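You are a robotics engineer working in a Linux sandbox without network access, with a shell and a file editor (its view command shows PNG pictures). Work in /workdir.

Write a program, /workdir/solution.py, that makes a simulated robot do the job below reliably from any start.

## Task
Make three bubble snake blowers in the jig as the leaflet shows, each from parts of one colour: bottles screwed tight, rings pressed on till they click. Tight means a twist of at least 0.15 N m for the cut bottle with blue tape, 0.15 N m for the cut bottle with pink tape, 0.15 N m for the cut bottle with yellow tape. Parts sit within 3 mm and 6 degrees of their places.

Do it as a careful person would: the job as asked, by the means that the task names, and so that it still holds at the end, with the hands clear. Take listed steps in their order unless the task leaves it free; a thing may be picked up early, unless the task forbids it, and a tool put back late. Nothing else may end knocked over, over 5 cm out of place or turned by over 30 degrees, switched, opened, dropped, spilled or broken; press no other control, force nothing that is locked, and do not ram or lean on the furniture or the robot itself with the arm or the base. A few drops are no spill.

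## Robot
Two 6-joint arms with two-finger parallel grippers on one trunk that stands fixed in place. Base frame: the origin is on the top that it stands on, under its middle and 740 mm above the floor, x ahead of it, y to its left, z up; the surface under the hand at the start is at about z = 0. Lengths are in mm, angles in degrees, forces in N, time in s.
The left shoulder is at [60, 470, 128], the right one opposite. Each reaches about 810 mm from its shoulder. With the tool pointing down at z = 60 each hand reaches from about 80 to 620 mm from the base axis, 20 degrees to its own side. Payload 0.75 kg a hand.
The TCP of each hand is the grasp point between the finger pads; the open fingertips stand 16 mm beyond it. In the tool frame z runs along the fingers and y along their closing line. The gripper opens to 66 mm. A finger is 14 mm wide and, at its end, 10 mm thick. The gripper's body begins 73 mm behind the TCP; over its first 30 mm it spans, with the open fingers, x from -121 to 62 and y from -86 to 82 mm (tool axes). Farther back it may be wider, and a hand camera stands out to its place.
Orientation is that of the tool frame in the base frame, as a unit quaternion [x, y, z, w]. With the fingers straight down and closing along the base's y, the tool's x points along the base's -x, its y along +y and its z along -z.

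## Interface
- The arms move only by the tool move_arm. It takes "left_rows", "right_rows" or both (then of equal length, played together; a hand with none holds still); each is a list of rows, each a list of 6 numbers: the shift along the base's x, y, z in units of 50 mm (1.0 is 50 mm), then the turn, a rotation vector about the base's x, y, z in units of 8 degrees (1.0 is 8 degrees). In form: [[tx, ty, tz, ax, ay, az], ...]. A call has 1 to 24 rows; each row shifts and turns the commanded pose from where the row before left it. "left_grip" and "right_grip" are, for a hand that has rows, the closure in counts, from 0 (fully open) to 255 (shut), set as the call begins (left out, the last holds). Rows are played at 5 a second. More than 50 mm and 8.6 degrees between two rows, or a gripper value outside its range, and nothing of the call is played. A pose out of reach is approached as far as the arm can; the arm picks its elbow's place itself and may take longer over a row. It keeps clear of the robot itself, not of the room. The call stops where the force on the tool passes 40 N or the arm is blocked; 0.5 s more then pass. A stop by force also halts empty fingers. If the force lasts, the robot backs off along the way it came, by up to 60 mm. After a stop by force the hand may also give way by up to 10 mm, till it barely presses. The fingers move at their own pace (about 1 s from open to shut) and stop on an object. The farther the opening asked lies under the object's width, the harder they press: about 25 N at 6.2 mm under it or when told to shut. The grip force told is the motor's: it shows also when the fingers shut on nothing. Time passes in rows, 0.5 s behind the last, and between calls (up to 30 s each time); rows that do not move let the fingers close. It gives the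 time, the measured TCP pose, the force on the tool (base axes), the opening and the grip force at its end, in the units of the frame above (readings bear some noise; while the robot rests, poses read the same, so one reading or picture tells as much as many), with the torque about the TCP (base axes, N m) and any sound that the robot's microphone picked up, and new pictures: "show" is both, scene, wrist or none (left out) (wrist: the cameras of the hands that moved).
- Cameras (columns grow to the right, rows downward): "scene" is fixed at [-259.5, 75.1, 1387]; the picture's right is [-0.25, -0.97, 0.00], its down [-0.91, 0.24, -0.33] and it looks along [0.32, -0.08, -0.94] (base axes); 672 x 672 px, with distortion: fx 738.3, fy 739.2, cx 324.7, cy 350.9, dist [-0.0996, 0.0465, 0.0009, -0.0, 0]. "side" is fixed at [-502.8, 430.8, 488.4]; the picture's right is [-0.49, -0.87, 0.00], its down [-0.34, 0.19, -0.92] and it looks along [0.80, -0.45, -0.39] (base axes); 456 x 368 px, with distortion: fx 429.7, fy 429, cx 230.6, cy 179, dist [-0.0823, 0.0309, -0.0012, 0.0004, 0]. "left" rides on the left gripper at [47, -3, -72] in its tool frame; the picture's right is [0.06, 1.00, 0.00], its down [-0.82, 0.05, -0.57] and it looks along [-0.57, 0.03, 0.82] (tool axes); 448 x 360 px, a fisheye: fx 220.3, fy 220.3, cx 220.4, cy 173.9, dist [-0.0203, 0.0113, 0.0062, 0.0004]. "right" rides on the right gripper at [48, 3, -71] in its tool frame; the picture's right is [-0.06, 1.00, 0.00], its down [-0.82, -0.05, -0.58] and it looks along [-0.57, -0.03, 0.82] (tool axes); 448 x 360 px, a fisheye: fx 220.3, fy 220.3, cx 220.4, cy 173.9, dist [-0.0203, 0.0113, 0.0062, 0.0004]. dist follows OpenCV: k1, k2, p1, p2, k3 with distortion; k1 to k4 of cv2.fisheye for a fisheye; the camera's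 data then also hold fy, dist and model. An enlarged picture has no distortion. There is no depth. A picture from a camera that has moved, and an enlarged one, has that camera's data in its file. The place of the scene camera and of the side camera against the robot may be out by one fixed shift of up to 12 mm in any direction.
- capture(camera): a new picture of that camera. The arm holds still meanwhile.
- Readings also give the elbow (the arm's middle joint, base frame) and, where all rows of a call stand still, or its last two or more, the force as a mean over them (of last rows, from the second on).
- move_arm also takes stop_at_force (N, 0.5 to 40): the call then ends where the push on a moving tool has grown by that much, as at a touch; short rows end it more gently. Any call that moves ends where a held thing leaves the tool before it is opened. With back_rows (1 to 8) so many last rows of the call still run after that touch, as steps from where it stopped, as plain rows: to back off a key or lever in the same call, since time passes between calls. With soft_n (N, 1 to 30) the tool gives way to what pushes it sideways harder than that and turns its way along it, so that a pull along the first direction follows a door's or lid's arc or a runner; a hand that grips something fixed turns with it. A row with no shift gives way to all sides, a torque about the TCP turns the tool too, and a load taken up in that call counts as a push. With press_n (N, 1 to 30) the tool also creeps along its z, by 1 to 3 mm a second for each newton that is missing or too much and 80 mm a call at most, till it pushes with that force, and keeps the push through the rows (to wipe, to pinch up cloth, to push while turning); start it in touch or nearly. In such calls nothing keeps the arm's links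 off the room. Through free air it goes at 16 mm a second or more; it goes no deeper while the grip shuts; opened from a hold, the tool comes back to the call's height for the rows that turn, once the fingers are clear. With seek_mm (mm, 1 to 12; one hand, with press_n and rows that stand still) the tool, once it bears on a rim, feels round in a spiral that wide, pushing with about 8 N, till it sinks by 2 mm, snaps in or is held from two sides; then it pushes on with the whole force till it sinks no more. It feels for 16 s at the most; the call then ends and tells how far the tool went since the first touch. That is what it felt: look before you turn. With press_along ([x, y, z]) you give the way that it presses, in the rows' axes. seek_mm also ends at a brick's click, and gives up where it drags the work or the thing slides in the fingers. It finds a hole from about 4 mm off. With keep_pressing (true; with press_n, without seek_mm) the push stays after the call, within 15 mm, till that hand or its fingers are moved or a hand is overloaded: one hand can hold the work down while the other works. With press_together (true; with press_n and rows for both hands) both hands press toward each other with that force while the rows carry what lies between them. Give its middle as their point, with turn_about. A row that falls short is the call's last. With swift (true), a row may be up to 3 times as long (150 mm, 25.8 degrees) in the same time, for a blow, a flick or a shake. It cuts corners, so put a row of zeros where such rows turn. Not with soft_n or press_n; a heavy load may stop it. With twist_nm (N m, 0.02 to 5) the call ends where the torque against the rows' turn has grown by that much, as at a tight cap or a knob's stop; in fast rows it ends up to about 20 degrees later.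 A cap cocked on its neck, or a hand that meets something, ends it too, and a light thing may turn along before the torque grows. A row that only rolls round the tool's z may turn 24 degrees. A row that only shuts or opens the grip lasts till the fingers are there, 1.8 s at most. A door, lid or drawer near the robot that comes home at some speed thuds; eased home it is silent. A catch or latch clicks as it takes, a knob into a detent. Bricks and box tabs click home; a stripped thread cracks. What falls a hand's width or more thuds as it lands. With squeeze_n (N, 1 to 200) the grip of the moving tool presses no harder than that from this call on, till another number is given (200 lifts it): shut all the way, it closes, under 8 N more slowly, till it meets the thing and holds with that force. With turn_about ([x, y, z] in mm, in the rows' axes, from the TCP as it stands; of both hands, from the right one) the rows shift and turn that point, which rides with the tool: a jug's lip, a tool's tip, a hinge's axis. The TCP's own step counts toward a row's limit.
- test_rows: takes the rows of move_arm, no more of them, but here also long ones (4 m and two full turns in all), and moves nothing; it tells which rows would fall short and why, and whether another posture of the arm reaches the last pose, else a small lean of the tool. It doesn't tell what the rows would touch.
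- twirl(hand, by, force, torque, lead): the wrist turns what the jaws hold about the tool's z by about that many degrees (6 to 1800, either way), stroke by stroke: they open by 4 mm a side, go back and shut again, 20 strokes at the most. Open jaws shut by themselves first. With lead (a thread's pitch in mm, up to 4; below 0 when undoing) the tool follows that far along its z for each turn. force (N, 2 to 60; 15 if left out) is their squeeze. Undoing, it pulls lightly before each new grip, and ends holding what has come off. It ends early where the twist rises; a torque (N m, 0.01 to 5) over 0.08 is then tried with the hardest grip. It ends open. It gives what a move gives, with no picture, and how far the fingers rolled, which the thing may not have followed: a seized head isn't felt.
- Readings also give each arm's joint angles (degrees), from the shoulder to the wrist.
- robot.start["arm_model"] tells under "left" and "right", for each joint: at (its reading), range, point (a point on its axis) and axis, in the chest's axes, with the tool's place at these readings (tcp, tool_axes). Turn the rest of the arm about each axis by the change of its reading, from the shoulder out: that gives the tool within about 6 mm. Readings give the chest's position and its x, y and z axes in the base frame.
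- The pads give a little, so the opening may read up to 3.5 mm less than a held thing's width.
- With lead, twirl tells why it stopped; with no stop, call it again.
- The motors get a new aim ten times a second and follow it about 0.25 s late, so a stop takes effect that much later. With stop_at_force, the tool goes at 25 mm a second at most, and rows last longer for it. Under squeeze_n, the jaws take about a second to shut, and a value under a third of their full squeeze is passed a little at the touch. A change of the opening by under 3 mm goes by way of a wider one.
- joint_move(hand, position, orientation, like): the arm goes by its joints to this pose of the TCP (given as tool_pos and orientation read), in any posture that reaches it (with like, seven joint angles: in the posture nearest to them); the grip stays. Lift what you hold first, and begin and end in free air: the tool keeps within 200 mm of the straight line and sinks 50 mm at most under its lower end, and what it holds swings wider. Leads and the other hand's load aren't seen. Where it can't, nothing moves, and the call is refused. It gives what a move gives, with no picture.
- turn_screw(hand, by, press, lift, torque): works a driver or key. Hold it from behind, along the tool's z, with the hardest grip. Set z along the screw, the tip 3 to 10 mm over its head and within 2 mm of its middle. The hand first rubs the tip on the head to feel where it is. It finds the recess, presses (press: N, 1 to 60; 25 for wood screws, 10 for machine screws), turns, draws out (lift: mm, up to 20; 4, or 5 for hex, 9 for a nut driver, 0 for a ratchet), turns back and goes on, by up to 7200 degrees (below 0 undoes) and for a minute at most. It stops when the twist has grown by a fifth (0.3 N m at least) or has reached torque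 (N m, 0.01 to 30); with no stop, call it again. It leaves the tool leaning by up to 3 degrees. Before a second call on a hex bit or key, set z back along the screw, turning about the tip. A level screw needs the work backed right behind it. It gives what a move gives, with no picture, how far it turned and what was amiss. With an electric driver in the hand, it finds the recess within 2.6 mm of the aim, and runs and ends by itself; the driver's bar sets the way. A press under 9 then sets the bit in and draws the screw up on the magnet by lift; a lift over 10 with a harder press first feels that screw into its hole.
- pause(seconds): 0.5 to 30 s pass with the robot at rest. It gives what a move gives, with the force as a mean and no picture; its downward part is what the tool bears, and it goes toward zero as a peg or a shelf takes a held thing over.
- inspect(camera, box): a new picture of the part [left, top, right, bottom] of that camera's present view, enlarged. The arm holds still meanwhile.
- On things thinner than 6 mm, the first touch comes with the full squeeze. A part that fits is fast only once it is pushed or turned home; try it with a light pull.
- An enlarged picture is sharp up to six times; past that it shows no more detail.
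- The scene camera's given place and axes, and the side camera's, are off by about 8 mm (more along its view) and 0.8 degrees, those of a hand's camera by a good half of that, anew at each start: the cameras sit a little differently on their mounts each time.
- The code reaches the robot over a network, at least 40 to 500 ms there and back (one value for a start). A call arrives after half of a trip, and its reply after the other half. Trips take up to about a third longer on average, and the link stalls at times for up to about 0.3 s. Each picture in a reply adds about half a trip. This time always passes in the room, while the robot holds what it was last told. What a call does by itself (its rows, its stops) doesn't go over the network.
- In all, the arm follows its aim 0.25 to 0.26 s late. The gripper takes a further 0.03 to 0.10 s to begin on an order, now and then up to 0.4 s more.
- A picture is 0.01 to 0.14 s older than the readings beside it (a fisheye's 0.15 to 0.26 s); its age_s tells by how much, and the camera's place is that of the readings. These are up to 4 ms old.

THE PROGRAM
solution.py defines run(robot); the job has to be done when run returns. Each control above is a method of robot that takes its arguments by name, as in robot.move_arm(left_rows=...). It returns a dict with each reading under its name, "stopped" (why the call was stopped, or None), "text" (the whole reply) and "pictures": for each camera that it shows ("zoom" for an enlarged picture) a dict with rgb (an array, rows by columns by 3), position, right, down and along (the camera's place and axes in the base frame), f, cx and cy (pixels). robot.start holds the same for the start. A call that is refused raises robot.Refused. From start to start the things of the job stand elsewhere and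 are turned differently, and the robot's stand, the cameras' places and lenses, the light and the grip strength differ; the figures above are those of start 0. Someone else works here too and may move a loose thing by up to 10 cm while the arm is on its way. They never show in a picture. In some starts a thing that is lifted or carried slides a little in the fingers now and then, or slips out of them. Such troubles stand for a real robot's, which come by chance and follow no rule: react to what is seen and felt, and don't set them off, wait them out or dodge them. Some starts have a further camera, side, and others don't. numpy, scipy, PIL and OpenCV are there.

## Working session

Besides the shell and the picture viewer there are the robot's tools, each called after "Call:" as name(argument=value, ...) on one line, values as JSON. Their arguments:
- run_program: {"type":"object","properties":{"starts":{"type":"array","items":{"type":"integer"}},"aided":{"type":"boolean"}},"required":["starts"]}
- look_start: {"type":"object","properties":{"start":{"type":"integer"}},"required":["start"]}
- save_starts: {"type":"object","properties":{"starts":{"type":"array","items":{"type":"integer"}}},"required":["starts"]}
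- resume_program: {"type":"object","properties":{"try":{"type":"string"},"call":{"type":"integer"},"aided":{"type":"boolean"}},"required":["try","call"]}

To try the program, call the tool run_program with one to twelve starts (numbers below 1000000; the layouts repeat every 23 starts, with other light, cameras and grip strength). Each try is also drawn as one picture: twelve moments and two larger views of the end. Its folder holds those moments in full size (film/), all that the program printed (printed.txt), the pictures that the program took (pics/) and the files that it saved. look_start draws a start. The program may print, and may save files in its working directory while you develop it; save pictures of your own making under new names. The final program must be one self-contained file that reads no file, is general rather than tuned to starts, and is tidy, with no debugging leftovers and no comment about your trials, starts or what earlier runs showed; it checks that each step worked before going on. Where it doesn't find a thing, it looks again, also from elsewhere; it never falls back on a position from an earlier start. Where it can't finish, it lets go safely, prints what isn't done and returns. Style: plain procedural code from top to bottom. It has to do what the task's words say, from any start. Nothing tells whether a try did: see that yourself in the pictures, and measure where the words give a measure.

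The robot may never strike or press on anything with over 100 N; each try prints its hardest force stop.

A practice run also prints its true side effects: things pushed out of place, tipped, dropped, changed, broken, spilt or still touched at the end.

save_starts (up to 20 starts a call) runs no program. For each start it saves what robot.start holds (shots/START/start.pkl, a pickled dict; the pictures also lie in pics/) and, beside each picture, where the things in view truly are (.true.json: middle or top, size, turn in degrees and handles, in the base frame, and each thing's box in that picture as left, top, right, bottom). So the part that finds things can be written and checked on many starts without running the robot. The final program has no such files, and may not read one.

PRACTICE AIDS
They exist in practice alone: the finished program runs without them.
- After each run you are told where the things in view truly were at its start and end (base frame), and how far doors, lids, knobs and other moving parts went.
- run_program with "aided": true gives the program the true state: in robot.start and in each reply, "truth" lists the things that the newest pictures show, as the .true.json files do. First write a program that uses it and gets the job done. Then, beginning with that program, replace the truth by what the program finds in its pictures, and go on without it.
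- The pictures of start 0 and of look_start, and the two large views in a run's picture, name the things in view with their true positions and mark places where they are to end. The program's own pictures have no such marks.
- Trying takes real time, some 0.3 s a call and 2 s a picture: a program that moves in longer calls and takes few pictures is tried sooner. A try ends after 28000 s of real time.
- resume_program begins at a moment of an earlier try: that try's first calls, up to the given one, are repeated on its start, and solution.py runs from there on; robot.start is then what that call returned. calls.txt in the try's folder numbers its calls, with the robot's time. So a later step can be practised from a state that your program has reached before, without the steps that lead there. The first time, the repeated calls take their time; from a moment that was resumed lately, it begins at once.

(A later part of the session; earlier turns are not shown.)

```bash
cd /workdir && cat src/a_geometry.py src/b_shapes.py src/c_vision.py
```

```text
"""Assemble three bubble snake blowers in the jig.

The hand cameras survey the table, which also calibrates the arms. Every part is then
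looked at closely, picked up, measured in the hand, put in its place and checked.
Lengths are in mm and angles in degrees. Poses are 4 x 4 matrices in the base frame; the
origin of a part lies on its axis at its lower end, as it sits in the finished blower.
"""
import itertools

import cv2
import numpy as np
from numpy.linalg import inv, norm
from scipy.optimize import least_squares
from scipy.sparse.csgraph import dijkstra
from scipy.spatial import ConvexHull, cKDTree
from scipy.spatial.transform import Rotation

# ---------------------------------------------------------------- poses and arms

SIDE = {'left': 1, 'right': -1}
UP = np.array([0., 0., 1.])
DOWN = np.diag([-1., 1., -1.])
SHOULDER = np.array([60., 470., 128.])
UPPER_ARM = np.array([60., 0., 300.])
FOREARM, HAND = 300., 200.


def unit(v):
    v = np.asarray(v, float)
    return v / (norm(v, axis=-1, keepdims=True) + 1e-12)


def rot(vector):
    return cv2.Rodrigues(np.radians(np.asarray(vector, float)))[0]


def rotvec(R):
    return Rotation.from_matrix(R).as_rotvec(degrees=True)


def pose(R=np.eye(3), p=(0, 0, 0)):
    T = np.eye(4)
    T[:3, :3], T[:3, 3] = R, p
    return T


def shift(x=0., y=0., z=0.):
    return pose(p=(x, y, z))


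def spin(angle):
    return pose(rot([0, 0, angle]))


def apply(T, points):
    return np.asarray(points, float) @ T[:3, :3].T + T[:3, 3]


def nudge(T, step, pivot):
    """T shifted by step[:3] and turned by step[3:] about the point pivot."""
    R = rot(step[3:])
    return pose(R @ T[:3, :3], R @ (T[:3, 3] - pivot) + pivot + step[:3])


def bearing(v):
    return np.degrees(np.arctan2(v[1], v[0]))


def lean(T):
    """The angle between a pose's z and the vertical."""
    return np.degrees(np.arccos(np.clip(T[2, 2], -1, 1)))


def levelled(T):
    return shift(*T[:3, 3]) @ spin(bearing(T[:3, 0]))


def pointing(p, heading=0., tilt=0.):
    """A tool pose at p: fingers down, then raised by tilt toward the heading."""
    return pose(rot([0, 0, heading]) @ rot([0, -tilt, 0]) @ DOWN, p)


def links(hand, q):
    """The poses of the upper arm, the forearm and the tool at joint angles q."""
    s = SIDE[hand]
    upper = pose(rot([0, 0, -s * q[0]]) @ rot([0, q[1], 0]), SHOULDER * [1, s, 1])
    fore = upper @ pose(rot([0, q[2], 0]), UPPER_ARM)
    wrist = rot([0, 0, -s * q[3]]) @ rot([0, q[4], 0]) @ rot([0, 0, -s * q[5]])
    return upper, fore, fore @ pose(wrist, wrist[:, 2] * HAND + UP * FOREARM)


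def forward(hand, q):
    return links(hand, q)[2]


def inverse(hand, T):
    """Joint angles for the tool pose T, or None where it is out of reach."""
    s, upper = SIDE[hand], norm(UPPER_ARM)
    w = T[:3, 3] - T[:3, 2] * HAND - SHOULDER * [1, s, 1]
    cos = (w @ w - upper ** 2 - FOREARM ** 2) / (2 * upper * FOREARM)
    if abs(cos) > 1:
        return None
    bend = np.arccos(cos)
    slope = np.arctan2(norm(w[:2]), w[2]) - np.arctan2(FOREARM * np.sin(bend), upper + FOREARM * cos)
    crook = np.arctan2(UPPER_ARM[0], UPPER_ARM[2])
    M = (rot([0, 0, bearing(w)]) @ rot([0, np.degrees(slope + bend), 0])).T @ T[:3, :3]
    return np.degrees([-s * np.arctan2(w[1], w[0]), slope - crook, bend + crook,
                       -s * np.arctan2(M[1, 2], M[0, 2]), np.arccos(np.clip(M[2, 2], -1, 1)),
                       -s * np.arctan2(M[2, 1], -M[2, 0])])


def read_pose(reply, hand):
    R = Rotation.from_quat(reply[hand + '_orientation']).as_matrix()
    return pose(R, reply[hand + '_tool_pos'])


def read_joints(reply, hand):
    q = inverse(hand, read_pose(reply, hand))
    return np.delete(reply[hand + '_joint angles'], 2) if q is None else q


# ---------------------------------------------------------------- cameras

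def view_of(picture):
    """A picture with its camera's pose as given (T) and nothing masked out (blind)."""
    axes = np.array([picture['right'], picture['down'], picture['along']], float).T
    T = pose(Rotation.from_matrix(axes).as_matrix(), picture['position'])
    return dict(picture, T=T, fy=picture.get('fy', picture['f']), cache={},
                blind=np.zeros(picture['rgb'].shape[:2], np.float32))


def fisheye(view, angle):
    return angle * np.polyval(np.r_[view['dist'][3::-1], 1], angle ** 2)


def project(view, points):
    X = (np.asarray(points, float) - view['T'][:3, 3]) @ view['T'][:3, :3]
    x, y, z = X[..., 0], X[..., 1], X[..., 2]
    if view.get('model') == 'fisheye':
        r = np.hypot(x, y) + 1e-9
        gain = fisheye(view, np.arctan2(r, z)) / r
    else:
        gain = 1 / np.maximum(z, 1.)
        if view.get('dist') is not None:
            gain = gain * np.polyval([view['dist'][1], view['dist'][0], 1], (x * x + y * y) * gain ** 2)
    return np.stack([view['f'] * gain * x + view['cx'], view['fy'] * gain * y + view['cy']], -1)


def rays(view, pixels):
    xy = (np.asarray(pixels, float) - [view['cx'], view['cy']]) / [view['f'], view['fy']]
    r = norm(xy, axis=-1, keepdims=True) + 1e-9
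    angle = np.arctan(r)
    if view.get('dist') is not None:
        angles = np.linspace(0, 1.5 if view['model'] == 'fisheye' else .9, 200)
        fan = apply(view['T'], 100 * np.c_[np.sin(angles), 0 * angles, np.cos(angles)])
        angle = np.interp(r, (project(view, fan)[:, 0] - view['cx']) / view['f'], angles)
    return np.concatenate([xy / r * np.sin(angle), np.cos(angle)], -1) @ view['T'][:3, :3].T


def eye_of(view):
    return view['T'][:3, 3]


def scale_at(view, point):
    """Pixels per mm."""
    return view['f'] / norm(point - eye_of(view))


def at_height(view, pixel, z):
    ray = rays(view, pixel)
    return eye_of(view) + ray * (z - eye_of(view)[2]) / min(ray[2], -1e-3)


def mesh(*axes):
    return np.stack(np.meshgrid(*axes), -1).astype(float)


def sample(image, pixels, outside=0.):
    pixels = np.asarray(pixels, np.float32)
    flat = pixels.reshape(len(pixels), -1, 2)
    values = cv2.remap(image, flat, None, cv2.INTER_LINEAR, borderValue=(outside,) * 3)
    return values.reshape(pixels.shape[:-1] + image.shape[2:])


def shown(view, pixels):
    return sample(view['blind'], pixels, 1.) < .3


# ---------------------------------------------------------------- shapes: lists of convex solids

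def circle(radius, z, count, x=0.):
    a = (np.arange(count) + .5) * 2 * np.pi / count
    return np.c_[x + radius * np.cos(a), radius * np.sin(a), np.full(count, float(z))]


def oblong(x0, x1, y0, y1, z):
    return [[x0, y0, z], [x1, y0, z], [x1, y1, z], [x0, y1, z]]


def prism(low, high, colour):
    """The solid between two polygons."""
    low, high = np.array(low, float), np.array(high, float)
    planes = np.unique(ConvexHull(np.vstack([low, high])).equations.round(6), axis=0)
    return dict(low=low, high=high, planes=planes, colour=colour, z=(low[0, 2], high[0, 2]))


def hexagon(z0, z1, apothem, colour, bore=0., x=0.):
    radius = apothem / np.cos(np.pi / 6)
    solid = prism(circle(radius, z0, 6, x), circle(radius, z1, 6, x), colour)
    if bore:
        solid['hole'] = hexagon(z0, z1, bore, colour, x=x)
    return solid


def tube(z0, z1, radius, colour, top=None, bore=0., x=0.):
    """A round solid along z; top is its upper radius where that differs."""
    low, high = circle(radius, z0, 24, x), circle(top or radius, z1, 24, x)
    solid = prism(low, high, colour) if top else dict(low=low, high=high, colour=colour, z=(z0, z1))
    solid.update(radii=(radius, top or radius), axis=np.array([x, 0., 0.]))
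    if bore:
        solid['hole'] = tube(z0, z1, bore, colour, x=x)
    return solid


def shape_of(kind, colour):
    """What can be seen of a part: of a clear bottle, only its tape and its collar."""
    if kind == 'mouthpiece':
        return [tube(0, 1.4, 11.2, colour), tube(1.4, 5.9, 11.2, colour, top=8.6), tube(5.9, 20, 8.6, colour),
                hexagon(20, 29.7, 19, colour), tube(29.7, 43.8, 17.7, colour, bore=14.4)]
    if kind == 'valve':
        return [tube(0, 1.5, 13, colour), tube(1.5, 23.5, 7.45, colour), tube(23.5, 25.6, 7.45, colour, top=5)]
    if kind == 'bottle':
        return [dict(tube(58.8, 79.3, 24.1, colour, bore=23.7), clear=True), tube(17.5, 19.5, 14.5, 'collar', bore=12)]
    if kind == 'hood':
        return [tube(0, 22, 27.5, colour, top=26.2)]
    return [tube(0, 11, 29.5, 'glossy ' + colour, bore=27), tube(11, 13.8, 29.5, 'glossy ' + colour, bore=22)]


def finger_shape(width, whole=False):
    """The fingers in the tool frame: their tips, or all that the hand camera sees of them."""
    levels = [(16, 5.2, 0, .1), (-22, 13.4, 1, 14.4)] + [(-53, 28, 2, 27), (-73, 28, 2, 30)] * whole
    shape = []
    for s in (1, -1):
        cuts = [oblong(3.3 - x, 3.3 + x, s * (width / 2 + inner), s * (width / 2 + outer), z)
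                for z, x, inner, outer in levels]
        shape += [prism(low, high, 'black') for low, high in zip(cuts[1:], cuts)]
    return shape


def board(length, width, height):
    return prism(*(oblong(-length / 2, length / 2, -width / 2, width / 2, z) for z in (0, height)), 'wood')


RIBS = [tube(z, z, 23.4, 'rib') for z in np.arange(52.5, 110, 7.6)] + [tube(116, 116, 23.85, 'rib')]  # a bottle's pale lines
SOCKETS = {'blue': 105., 'pink': 0., 'yellow': -105.}  # along the jig's x, which points to the left
JIG = [board(310, 83.6, 12)] + [hexagon(z0, z1, 25.1, 'white', bore, x) for x in SOCKETS.values()
                                for z0, z1, bore in ((12, 32.6, 12.8), (32.6, 41.2, 19.85))]
PEG_BOARD = [board(250, 70, 14)] + [tube(14, 34, 8, 'wood', x=x) for x in (-85, 0, 85)]
LEAFLET = [prism(oblong(0, 190, -210, 210, 4), oblong(125.5, 128, -210, 210, 273), 'paper')]


def middle_of(shape):
    """The middle of a shape and half its greatest extent."""
    corners = np.vstack([solid[end] for solid in shape for end in ('low', 'high')])
    return (corners.min(0) + corners.max(0)) / 2, np.ptp(corners, axis=0).max() / 2


def crossing(solid, origin, D, grow):
    """Where the rays origin + t * D enter and leave a solid."""
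    if 'planes' in solid:
        normals, offsets = solid['planes'][:, :3], solid['planes'][:, 3]
        along = D @ normals.T + 1e-12
        t = (grow - offsets - normals @ origin) / along
        return np.where(along < 0, t, -np.inf).max(1), np.where(along > 0, t, np.inf).min(1)
    o = origin - solid['axis']
    a = D[:, 0] ** 2 + D[:, 1] ** 2 + 1e-9
    b = D[:, :2] @ o[:2] / a
    square = b * b - (o[:2] @ o[:2] - (solid['radii'][0] + grow) ** 2) / a
    half = np.where(square > 0, np.sqrt(np.abs(square)), -1e6)
    ends = (np.add(solid['z'], [-grow, grow]) - o[2])[:, None] / (D[:, 2] + 1e-12)
    return np.maximum(-b - half, ends.min(0)), np.minimum(-b + half, ends.max(0))


def first_hit(shape, eye, points, grow=0.):
    """Where the rays from eye through points (t = 1) first meet a shape, and on which solid."""
    hits = []
    for solid in shape:
        enter, leave = crossing(solid, eye, points - eye, grow)
        if 'hole' in solid:
            a, b = crossing(solid['hole'], eye, points - eye, abs(grow) + .01)
            enter = np.where((a <= enter) & (enter < b), b, enter)
        hits.append(np.where((enter < leave) & (leave > 0), enter, np.inf))
    t = np.min(hits, axis=0)
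    return t, np.where(np.isinf(t), -1, np.argmin(hits, axis=0))


def along_lines(A, B, step):
    """Points on the lines from A to B, and the direction at each."""
    counts = (norm(B - A, axis=1) / step).astype(int)
    i = np.repeat(np.arange(len(A)), counts)
    t = (np.arange(len(i)) - np.repeat(np.cumsum(counts) - counts, counts) + 1) / (counts[i] + 1)
    return A[i] + t[:, None] * (B - A)[i], unit(B - A)[i]


def edges_of(solid, eye, step):
    """Points and directions along a solid's edges, and along its outline as seen from eye."""
    edges = []
    for part in [solid] + ([solid['hole']] if 'hole' in solid else []):
        if 'radii' in part:
            for radius, z in zip(part['radii'], part['z']):
                points = circle(radius, z, int(2 * np.pi * radius / step) + 4)
                edges.append((points + part['axis'], unit(np.cross(UP, points))))
        else:
            edges += [along_lines(part[end], np.roll(part[end], 1, 0), step) for end in ('low', 'high')]
    if 'radii' not in solid:
        return edges + [along_lines(solid['low'], solid['high'], step)]
    (r0, r1), (z0, z1), e = solid['radii'], solid['z'], eye - solid['axis']
    cos = (r0 + (r1 - r0) * (e[2] - z0) / (z1 - z0)) / (norm(e[:2]) + 1e-9)
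    if abs(cos) < 1:
        a = np.arctan2(e[1], e[0]) + np.array([-1, 1]) * np.arccos(cos)
        out = np.c_[np.cos(a), np.sin(a), 0 * a]
        edges.append(along_lines(solid['axis'] + out * r0 + UP * z0, solid['axis'] + out * r1 + UP * z1, step))
    return edges


def visible_edges(shape, eye, step):
    """Edge points, their normals, the colour on either side, and which side is a top face."""
    ribs = [circle(solid['radii'][0], solid['z'][0], 70) for solid in shape if solid['colour'] == 'rib']
    if ribs:
        P = np.vstack(ribs)
        lines = P, unit(np.cross(np.cross(UP, P), P - eye)), np.full((len(P), 2), 'rib'), np.zeros(len(P))
        return tuple(map(np.concatenate, zip(lines, visible_edges(shape[:-len(ribs)], eye, step))))
    P, D = map(np.vstack, zip(*(edge for solid in shape for edge in edges_of(solid, eye, step))))
    keep = (first_hit(shape, eye, P, -.3)[0] - 1) * norm(P - eye, axis=1) > -2.5
    P, D = P[keep], D[keep]
    N = unit(np.cross(D, P - eye))
    names = np.array([solid['colour'] for solid in shape] + [''])
    tops = np.array([solid['z'][1] for solid in shape] + [np.inf])
    depth, colours, top = [], [], []
    for beside in (P + .6 * N, P - .6 * N):
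        t, index = first_hit(shape, eye, beside)
        t = np.minimum(t, 9)
        depth.append((t - 1) * norm(P - eye, axis=1))
        colours.append(names[index])
        top.append((np.abs(eye[2] + t * (beside[:, 2] - eye[2]) - tops[index]) < .02) & (np.abs(depth[-1]) < 4))
    seam = (colours[0] == colours[1]) & (top[0] == top[1]) & (np.abs(D[:, 2]) < .5) & (np.abs(depth[0] - depth[1]) < 3)
    keep = (np.maximum(*depth) > -1.5) & ~seam & ((colours[0] != '') | (colours[1] != ''))
    return P[keep], N[keep], np.stack(colours, 1)[keep], (1. * top[0] - top[1])[keep]


# ---------------------------------------------------------------- seeing

# hue, its tolerance and the least strength of a patch of that colour
COLOURS = {'blue': (200, 14, .25), 'pink': (-29, 24, .2), 'yellow': (49, 11, .22),
           'orange': (16, 9, .35), 'wood': (33, 11, .15)}


def blurred(view, sigma):
    if sigma not in view['cache']:
        view['cache'][sigma] = cv2.GaussianBlur(view['rgb'].astype(np.float32), (0, 0), sigma)
    return view['cache'][sigma]


def standing_out(image, size):
    """How much brighter each pixel is than its surroundings, for features under size pixels wide."""
    return cv2.morphologyEx(image, cv2.MORPH_TOPHAT, np.ones((int(size) | 1,) * 2))


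def likeness(view, colour):
    """How strongly each pixel has the colour; for a glossy colour, glare counts too."""
    if colour not in view['cache']:
        h, s, v = cv2.split(cv2.cvtColor(blurred(view, .6) / 255, cv2.COLOR_RGB2HSV))
        if colour == 'black':
            like = 2 * np.clip(.45 - v, 0, 1)
        elif colour == 'collar':
            like = 1.5 * standing_out(v * (1 - s), view['f'] / 25) / (v * (1 - s) + .2)
        elif colour.startswith('glossy'):
            glare = np.clip((v - .72) / .15, 0, 1) * np.clip(standing_out(v, view['f'] / 10) / .15, 0, 1)
            hue = COLOURS[colour.split()[1]][0]
            tinted = np.exp(-(np.minimum(np.abs((h - hue + 180) % 360 - 180), 1500 * s) / 35) ** 4)
            like = np.maximum(likeness(view, colour.split()[1]), .45 * glare * tinted)
        else:
            hue, tolerance, _ = COLOURS[colour]
            like = s * v / (v + .06) * np.exp(-(((h - hue + 180) % 360 - 180) / tolerance) ** 4 / 2)
        view['cache'][colour] = like.astype(np.float32)
    return view['cache'][colour]


def silhouette(view, shape, T, corner, size, step=1):
    """A shape drawn into a window of the view; what shows through a clear wall counts half."""
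    def filled(points):
        pixels = np.clip((project(view, apply(T, points)) - corner) / step, -3000, 3000)
        polygon = cv2.convexHull(np.round(pixels * 16).astype(np.int32))
        return cv2.fillConvexPoly(np.zeros(size[::-1], np.uint8), polygon, 1, shift=4)

    height = (eye_of(view) - T[:3, 3]) @ T[:3, 2]
    image = np.zeros(size[::-1], np.float32)
    for solid in shape:
        body = filled(np.vstack([solid['low'], solid['high']])).astype(np.float32)
        if 'hole' in solid and not solid['z'][0] < height < solid['z'][1]:
            ends = filled(solid['hole']['low']), filled(solid['hole']['high'])
            body *= 1 - ends[0] * ends[1]
            if solid.get('clear'):
                body *= 1 - .5 * ends[int(height > solid['z'][0])]
        image = np.maximum(image, body)
    return image


def mask_out(view, shape, T, margin=2):
    """Mark the pixels that a shape covers as blind."""
    height, width = view['blind'].shape
    eye = apply(inv(T), eye_of(view))
    D = rays(view, mesh(np.arange(1, width + 2, 3), np.arange(1, height + 2, 3))) @ T[:3, :3]
    hit = np.isfinite(first_hit(shape, eye, eye + 100 * D.reshape(-1, 3), margin / 2)[0])
    mask = cv2.resize(hit.reshape(D.shape[:2]).astype(np.float32), None, fx=3, fy=3)
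    view['blind'] = np.maximum(view['blind'], mask[:height, :width])


def overlap(view, shape, T, slide=0):
    """How well a shape's colour fills its silhouette, from 0 to 1, at the best of the picture shifts
    up to slide pixels. Also gives that shift and the share of the silhouette that is in sight."""
    colour = shape[0]['colour']
    shape = [solid for solid in shape if solid['colour'] == colour]
    middle, extent = middle_of(shape)
    middle = apply(T, middle)
    centre = np.round(project(view, middle))
    radius = np.abs(project(view, middle + 1.4 * extent * np.vstack([np.eye(3), -np.eye(3)])) - centre).max() + 4
    if radius > 600 or (middle - eye_of(view)) @ view['T'][:3, 2] < 20:
        return 0., np.zeros(2), 0.
    step = 1 + int(radius) // 40
    half, slide = int(radius / step), int(slide / step)
    drawn = silhouette(view, shape, T, centre - half * step, (2 * half + 1, 2 * half + 1), step)
    near = cv2.dilate(np.ceil(drawn), np.ones((7, 7)))
    offsets = np.arange(-half - slide, half + slide + 1) * step
    pixels = centre + mesh(offsets, offsets)
    least = COLOURS[colour.split()[-1]][2]
    seen = shown(view, pixels).astype(np.float32)
    found = np.clip(sample(likeness(view, colour), pixels) / least * .6 - .3, 0, 1).astype(np.float32) * seen
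    both, around, sight = (cv2.matchTemplate(a, b, cv2.TM_CCORR)
                           for a, b in ((found, drawn), (found ** 2, near), (seen, drawn ** 2)))
    total = (drawn ** 2).sum() + 1e-6
    match = both ** 2 / (np.maximum(sight, .6 * total) * (around + .01 * total))
    row, column = np.unravel_index(match.argmax(), match.shape)
    return float(match[row, column]), np.array([column - slide, row - slide]) * step, sight[row, column] / total


def edge_peaks(view, pixels, normals, offsets, colours, top):
    """Strength and place of the picture's edges along each normal, favouring the expected colours."""
    step = offsets[1] - offsets[0]
    line = pixels[:, None] + normals[:, None] * offsets[:, None]
    image = blurred(view, round(float(np.clip(.6 * step, .6, 2)), 1))
    a, b = (sample(image, line + k * normals[:, None] * max(.7, .7 * step)) for k in (1, -1))
    light = (a - b).mean(-1)
    strength = np.sqrt((light ** 2 + 2 * ((a - b - light[..., None]) ** 2).sum(-1)) / ((a + b).mean(-1) / 2 + 20))
    rib = colours[:, 0] == 'rib'
    if rib.any():
        image = blurred(view, round(float(np.clip(.6 * step, 1.4, 2)), 1))
        a, middle, b = (sample(image, line[rib] + k * normals[rib, None] * max(4, 1.2 * step)).min(-1) for k in (1, 0, -1))
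        strength[rib] = np.maximum(middle - (a + b) / 2 - .3 * np.abs(a - b), 0) / np.sqrt(middle + 20)
    before, after = np.roll(strength, 1, 1), np.roll(strength, -1, 1)
    peak = (strength >= before) & (strength > after)
    peak[:, [0, -1]] = False
    places = offsets + step * np.clip((before - after) / (2 * (before + after - 2 * strength) - 1e-9), -.5, .5)
    border = (colours[:, 0] != colours[:, 1]) & ~np.isin(colours, ['', 'white', 'paper']).all(1)
    top = top[:, None]
    gate = np.where(border[:, None], 0, np.where(rib[:, None] | (top * light > 0), 1, np.where(top == 0, .3, .12)))
    for colour in set(colours.ravel()) - {'', 'white', 'paper', 'rib'}:
        a, b = (sample(likeness(view, colour), line + k * normals[:, None] * max(1.8, 1.3 * step)) for k in (1, -1))
        A, B = (colours == colour).T[:, :, None]
        contrast = np.clip((2 * A - 1) * (a - b) / (np.maximum(a, b) + .12) * 1.7, .02, 1)
        gate = np.where(A & B, gate * .6 * np.clip(np.minimum(a, b) / .15, 0, 1), np.maximum(gate, (A ^ B) * contrast))
    return strength ** 2 / (strength ** 2 + 1) * peak * gate, places, border | rib


def edge_terms(view, edges, T, pivot, sigma, hidden):
    """For the edge points in sight: how a step of the pose moves them, and the edges found near them."""
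    X = apply(T, edges[0])
    pixels = project(view, X)
    ok = shown(view, pixels) & ((X - eye_of(view)) @ view['T'][:3, 2] > 10)
    if hidden:
        ok &= ~hidden(view, X)
    if ok.sum() < 12:
        return None
    X, pixels, N = X[ok], pixels[ok], edges[1][ok] @ T[:3, :3].T
    G = np.stack([project(view, X + .05 * axis) - pixels for axis in np.eye(3)], -1) / .05
    tangents = unit(np.einsum('nij,nj->ni', G, np.cross(N, unit(X - eye_of(view)))))
    normals = tangents[:, ::-1] * [1, -1]
    normals *= np.sign(np.einsum('ni,nij,nj->n', normals, G, N))[:, None]
    gradient = np.einsum('ni,nij->nj', normals, G)
    offsets = np.arange(-12, 13) * max(.5, sigma / 4)
    strength, places, border = edge_peaks(view, pixels, normals, offsets, edges[2][ok], edges[3][ok])
    return np.c_[gradient, np.radians(np.cross(X - pivot, gradient))] / sigma, strength, places / sigma, border


def fit(views, shape, prior, spread, reach, hidden=None):
    """Fit a shape's edges to the views, looking up to reach mm away from the prior pose.

    spread: how far the prior may be off (three shifts, three turns), or its covariance.
    Gives the pose and how much of its outline was found, from 0 to 1."""
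    middle, extent = middle_of(shape)
    stiffness = inv(spread if np.ndim(spread) == 2 else np.diag(np.square(spread)))
    scales = [scale_at(view, apply(prior, middle)) for view in views]
    rounds = 2 + max(0, int(np.ceil(np.log(reach * max(scales) / 1.3) / np.log(1.6))))
    T, known, support = prior, {}, 0.
    for level in range(rounds):
        pivot, terms = apply(T, middle), []
        for i, (view, scale) in enumerate(zip(views, scales)):
            eye = apply(inv(T), eye_of(view))
            if i not in known or norm(eye - known[i][0]) > .03 * norm(eye):
                known[i] = eye, visible_edges(shape, eye, np.clip(2.5 / scale, extent / 50, extent / 8))
            terms.append(edge_terms(view, known[i][1], T, pivot, max(.5, reach * scale / 2 / 1.6 ** level), hidden))
        if not any(terms):
            return T, 0.
        J, strength, places, border = map(np.concatenate, zip(*filter(None, terms)))
        off = np.r_[pivot - apply(prior, middle), rotvec(T[:3, :3] @ prior[:3, :3].T)]
        step = np.zeros(6)
        for _ in range(6):
            weights = strength * np.exp(-(places - (J @ step)[:, None]) ** 2 / 4.5)
            total = weights.sum(1)
            A = J.T * total / (total + .25) / 6
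            step = np.linalg.solve(A @ J + stiffness, A @ ((weights * places).sum(1) / (total + 1e-9)) - stiffness @ off)
        T, support = nudge(T, step, pivot), float(np.minimum(total, 1)[border if border.any() else slice(None)].mean())
    return T, support
```

```bash
cd /workdir && cat src/d_map.py src/e_find.py src/e_furniture.py
```

```text
# ---------------------------------------------------------------- finding parts and calibrating

# outlines as (z, radius)
PROFILES = {'mouthpiece': [(0, 11.2), (6, 8.6), (19, 8.6), (20, 21), (29.7, 21), (30, 17.7), (43.8, 17.7)],
            'valve': [(0, 13), (1.5, 13), (2, 7.5), (25, 7.5)],
            'bottle': [(0, 13), (16, 14.5), (24, 14.5), (36, 20.5), (50, 24), (116, 24)],
            'hood': [(0, 27.5), (22, 26.2)],
            'ring': [(0, 29.5), (13.8, 29.5)]}
PARTS = [(kind, 'orange' if kind == 'valve' else colour) for kind in PROFILES for colour in SOCKETS]
SHAPES = {part: shape_of(*part) for part in PARTS}
UPRIGHT = {kind: [np.eye(3)] for kind in PROFILES}
TIPPED = {kind: [rot([0, 0, yaw]) @ rot([0, tilt, 0]) for tilt in tilts for yaw in range(0, 360, step)]
          for kind, tilts, step in (('mouthpiece', [95], 30), ('valve', [103], 30), ('bottle', [48, 70, 92], 20),
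                                    ('hood', [20], 60), ('ring', [20], 60))}


def height_of(kind):
    return PROFILES[kind][-1][0]


def centre_of(thing):
    """The middle of a thing's coloured portion."""
    coloured = [solid for solid in SHAPES[thing['part']] if solid['colour'] != 'collar']
    return apply(thing['T'], middle_of(coloured)[0])


def lowest(kind, T):
    z, radius = np.array(PROFILES[kind]).T
    return (T[2, 3] + z * T[2, 2] - radius * norm(T[:2, 2])).min()


def patches(view, colour):
    """Middle pixel and size of each patch of a colour that may be a part on the table."""
    mask = ((likeness(view, colour) > COLOURS[colour][2]) & (view['blind'] < .3)).astype(np.uint8)
    _, _, stats, middles = cv2.connectedComponentsWithStats(cv2.morphologyEx(mask, cv2.MORPH_CLOSE, np.ones((3, 3))))
    for stat, pixel in zip(stats[1:], middles[1:]):
        p = at_height(view, pixel, 20)
        scale = scale_at(view, p)
        if -120 < p[0] < 720 and abs(p[1]) < 760 and scale > .38 and stat[4] > max(16, 80 * scale ** 2):
            yield pixel, stat[2:4].max()


def guesses(view, pixel, size, parts, attitudes):
    """The few parts and poses on the table whose silhouettes suit a patch best."""
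    found = []
    for part, R in ((part, R) for part in parts for R in attitudes[part[0]]):
        resting = pose(R, -UP * lowest(part[0], pose(R)))
        middle = centre_of(dict(part=part, T=resting))
        T = shift(*at_height(view, pixel, middle[2]) - middle) @ resting
        match, offset, _ = overlap(view, SHAPES[part], T, max(size / 2, 26 * scale_at(view, T[:3, 3])))
        found.append(dict(part=part, T=shift(*at_height(view, pixel + offset, middle[2]) - middle) @ resting, match=match))
    found.sort(key=lambda guess: -guess['match'])
    return [guess for guess in found[:4] if guess['match'] > max(.4, found[0]['match'] - .15)]


def fit_part(views, guess, spread, reach, hidden=None):
    """A guess fitted to the views, along with the poses that it is easily mistaken for."""
    kind, starts = guess['part'][0], [guess['T']]
    if kind == 'mouthpiece':
        starts.append(guess['T'] @ spin(30))
    if kind == 'bottle' and lean(guess['T']) > 60:
        middle = apply(inv(guess['T']), centre_of(guess))
        starts.append(guess['T'] @ pose(rot([0, 180, 0]), 2 * middle))
    T, support = max((fit(views, SHAPES[guess['part']], T, spread, reach, hidden) for T in starts), key=lambda f: f[1])
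    return dict(part=guess['part'], T=T, support=support, socket=None)


def sightings(view):
    """The upright parts that one view shows beyond doubt, with their middles in the camera's frame."""
    seen = []
    for colour in {colour for _, colour in PARTS}:
        parts = sorted({part for part in PARTS if part[1] == colour})
        for pixel, size in patches(view, colour):
            best = guesses(view, pixel, size, parts, UPRIGHT)[:1]
            if best and best[0]['match'] > .6 and best[0]['part'][0] != 'bottle':
                thing = fit_part([view], best[0], [25, 25, 12, 3, 3, 20], 5)
                match, _, sight = overlap(view, SHAPES[thing['part']], thing['T'])
                if match > .75 and sight > .9:
                    seen.append(dict(thing, view=view, local=apply(inv(view['T']), centre_of(thing))))
    return seen


def true_camera(arm, view):
    return forward(arm['hand'], view['joints'] + arm['offsets']) @ view['on_tool'] @ arm['mount']


def calibrate(arms, views):
    """Find each arm's joint offsets and camera mount from parts that were seen more than once."""
    seen = [sighting for view in views for sighting in sightings(view)]
    local = np.array([sighting['local'] for sighting in seen]).reshape(-1, 3)
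    distance = norm(local, axis=1, keepdims=True)
    which = np.array([[view is sighting['view'] for view in views].index(True) for sighting in seen], int)
    heights = np.array([height_of(sighting['part'][0]) / 2 for sighting in seen])
    spread = np.r_[np.tile([1.5, 1.5, 1.5, 3, 3, 4, 6, 6, 6, .6, .6, .6], 2), .02]

    def cameras(x):
        for arm, values in zip(arms.values(), x[:-1].reshape(2, 12)):
            arm.update(offsets=values[:6], mount=pose(rot(values[9:]), values[6:9]))
        return np.array([true_camera(arms[view['hand']], view) for view in views])[which]

    def places(x):
        C = cameras(x)
        directions = np.einsum('nij,nj->ni', C[:, :3, :3], unit(local))
        return C[:, :3, 3] + directions * distance * (1 + x[-1]), directions

    def residuals(x, together):
        points, directions = places(x)
        flat = points + directions * ((heights - points[:, 2]) / directions[:, 2])[:, None]
        weights = together * (directions[:, 2] / distance[:, 0]) ** 2
        miss = points - weights @ flat / weights.sum(1, keepdims=True)
        deep = (miss * directions).sum(1, keepdims=True)
        tips = [apply(arm['on_tool'] @ arm['mount'], arm['tcp']) / 1.5 for arm in arms.values()]
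        return np.r_[(deep / (.02 * distance)).ravel(), ((miss - deep * directions) / (.004 * distance)).ravel(),
                     x / spread, np.ravel(tips)]

    x = np.zeros(len(spread))
    same = np.array([[a['part'] == b['part'] for a in seen] for b in seen]).reshape(len(seen), len(seen))
    for gate in (45, 20, 8):
        points = places(x)[0][:, :2]
        together = same & (norm(points[:, None] - points, axis=-1) < gate)
        x = least_squares(residuals, x, args=(together,), loss='cauchy', f_scale=gate / 5, x_scale=spread).x
    cameras(x)
    for view in views:
        view['T'] = true_camera(arms[view['hand']], view)
    return [int((together.sum(1) > 1)[[s['view']['hand'] == hand for s in seen]].sum()) for hand in arms]


def find_fingers(arm, views):
    """Find the TCP in the hand camera's frame from the fingers' outlines."""
    arm['on_tool'] = views[0]['on_tool']
    fixed = [dict(view, T=arm['on_tool']) for view in views]
    T, _ = fit(fixed, finger_shape(views[0]['width']), np.eye(4), [5, 5, 5, .3, .3, .3], 10, lambda _, X: X[:, 2] < -17)
    arm['tcp'] = apply(inv(arm['on_tool']), T[:3, 3])


def mask_fingers(arm, view):
    R = (view['on_tool'] @ arm['mount'])[:3, :3].T
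    mask_out(view, finger_shape(view['width'], True), view['T'] @ pose(R, arm['tcp']))
    if view.get('model') == 'fisheye':
        height, width = view['blind'].shape
        view['blind'][norm(mesh(np.arange(width), np.arange(height)) - [view['cx'], view['cy']], axis=-1) > 1.02 * view['f']] = 1


def hand_view(arm, reply, picture):
    """A hand camera's picture, placed where the camera truly is."""
    view = view_of(picture)
    q = read_joints(reply, arm['hand'])
    view.update(hand=arm['hand'], joints=q, on_tool=inv(forward(arm['hand'], q)) @ view['T'],
                width=reply[arm['hand'] + '_gripper_width'])
    view['T'] = true_camera(arm, view)
    return view


def in_sight(views, thing, count=5):
    """The views that show a thing best."""
    middle = centre_of(thing)
    near = [view for view in views if scale_at(view, middle) > .35 and shown(view, project(view, [middle]))[0]]
    return sorted(near, key=lambda view: -scale_at(view, middle))[:count]


def judge(views, guess):
    """A guess fitted to all views that show it, and its merit: how well they bear it out."""
    slack = 3 if lean(guess['T']) < 10 else 12
    near = in_sight(views, guess)
    if not near:
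        return dict(guess, merit=0.)
    thing = fit_part(near, guess, [15, 15, 2 * slack, slack, slack, 20], 7)
    results = [overlap(view, SHAPES[thing['part']], thing['T'], 2) for view in in_sight(views, thing, 8)]
    matches = sorted((match for match, _, sight in results if sight > .7), reverse=True)
    best = matches[:max(2, len(matches) - 2)]
    sunk = max(0, abs(lowest(thing['part'][0], thing['T']) - 6) - 12)
    thing['merit'] = sum(best) / (len(best) + .25) + thing['support'] - sunk / 40 - .1 * (lean(thing['T']) > 10)
    return thing


def tidied(T):
    """A pose, levelled where it is nearly upright."""
    return levelled(T) if lean(T) < 6 else T


def covers(thing, view, pixel):
    """Whether a pixel lies on a thing's coloured portion."""
    reach = max(radius for _, radius in PROFILES[thing['part'][0]])
    return norm(np.cross(centre_of(thing) - eye_of(view), rays(view, pixel))) < reach + 3


def find_parts(views, wanted, known):
    """Look for the wanted parts in the views, among the patches that the known things don't explain."""
    found, options, wanted = [], [], list(wanted)
    for attitudes, enough in ((UPRIGHT, 1.2), (TIPPED, .8)):
        spots = [(view, colour, *patch) for view in views for colour in {colour for _, colour in wanted}
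                 for patch in patches(view, colour)]
        for view, colour, pixel, size in sorted(spots, key=lambda spot: -spot[3]):
            sure = known + found + [option for option in options if option['merit'] > 1.2]
            if not any(thing['part'][1] == colour and covers(thing, view, pixel) for thing in sure):
                parts = sorted({part for part in wanted if part[1] == colour})
                options += [judge(views, guess) for guess in guesses(view, pixel, size, parts, attitudes)]
        for option in sorted(options, key=lambda option: -option['merit']):
            apart = all(norm(centre_of(option) - centre_of(thing)) > 22 for thing in known + found)
            if option['merit'] > enough and option['part'] in wanted and apart:
                wanted.remove(option['part'])
                found.append(dict(option, T=tidied(option['T'])))
    return found


def averaged(views, feature, points):
    """The mean of a picture feature at points in space, over the views that show them."""
    total, count = 0., 1e-3
    for view in views:
        pixels = project(view, points)
        weight = shown(view, pixels) * np.clip(650 - norm(points - eye_of(view), axis=-1), 0, 200) / 200
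        total, count = total + weight * sample(feature(view), pixels), count + weight
    return total / np.maximum(count, .5)


def find_boards(views):
    """The jig and the peg board, each as pose and support, from a top view of the wood on the table."""
    ground = mesh(np.arange(-150, 850, 4), np.arange(-850, 850, 4))
    window = mesh(np.arange(-180, 181, 4), np.arange(-180, 181, 4))
    wood = averaged(views, lambda view: np.clip(likeness(view, 'wood') / .1 - .7, 0, 1),
                    np.concatenate([ground, np.full_like(ground[..., :1], 13)], -1)).astype(np.float32) - .3

    def outside(shape, T, points):
        return (np.abs((points - T[:2, 3]) @ T[:2, :2]) - shape[0]['high'][2, :2]).max(-1)

    def best_place(shape, wood):
        best = (-np.inf,)
        for yaw in range(0, 180, 3):
            out = outside(shape, spin(yaw), window)
            score = cv2.matchTemplate(wood, np.where(out < 0, 1, -1 * (out < 12)).astype(np.float32), cv2.TM_CCORR)
            row, column = np.unravel_index(score.argmax(), score.shape)
            best = max(best, (score[row, column], yaw, *ground[row + 45, column + 45]))
        guess = shift(*best[2:]) @ spin(best[1])
        near = [view for view in views if scale_at(view, guess[:3, 3]) > .5] or views
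        T, support = fit(near, shape, guess, [8, 8, .3, .1, .1, 3], 8)
        return (T, support), np.where(outside(shape, T, ground) < 8, np.float32(0), wood)

    first, rest = best_place(JIG, wood)
    second, other_rest = best_place(JIG, rest)
    if second[1] > first[1]:
        first, rest = second, np.where(other_rest == rest, wood, np.float32(0))
    return first, best_place(PEG_BOARD, rest)[0]


def find_leaflet(views):
    """The pose of the leaflet's stand: its sheet is printed on, and lighter than what surrounds it."""
    foot, top = LEAFLET[0]['low'][0] * [1, 0, 1], LEAFLET[0]['high'][0] * [1, 0, 1]

    def on_sheet(across, up):
        points = mesh(across, up).reshape(-1, 2)
        return foot + points[:, 1:] * unit(top - foot) + points[:, :1] * [0, 1, 0]

    def border(out):
        return np.vstack([on_sheet([-210 - out, 210 + out], np.linspace(20, 277, 8)),
                          on_sheet(np.linspace(-190, 190, 8), [-out, 297 + out])])

    def grey(view):
        return np.log(blurred(view, .6).mean(-1) + 20)

    def busy(view):
        return cv2.blur(np.clip(standing_out(-grey(view), 7) * 6 - .3, 0, 1), (9, 9))

    def placed(points, places):
        return np.array([apply(shift(x, y) @ spin(yaw), points) for x, y, yaw in places])

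    places = mesh(np.arange(440, 620, 20), np.arange(-460, 460, 15), [-12, 0, 12]).reshape(-1, 3)
    score = averaged(views, busy, placed(on_sheet(np.linspace(-190, 190, 9), np.linspace(30, 270, 5)), places)).mean(1)
    places = places[score.argmax()] * [1, 1, 0] + mesh(np.arange(-60, 61, 5), np.arange(-40, 41, 5), np.arange(-15, 16, 2)).reshape(-1, 3)
    inside, outside = placed(border(-4), places), placed(border(4), places)
    score = 0.
    for view in views:
        a, b = project(view, inside), project(view, outside)
        score += (np.clip(sample(grey(view), a) - sample(grey(view), b), -.1, .25) * (shown(view, a) & shown(view, b))).sum(1)
    x, y, yaw = places[score.argmax()]
    return fit(views, LEAFLET, shift(x, y) @ spin(yaw), [4, 4, .3, .1, .1, 1.5], 5)[0]
```

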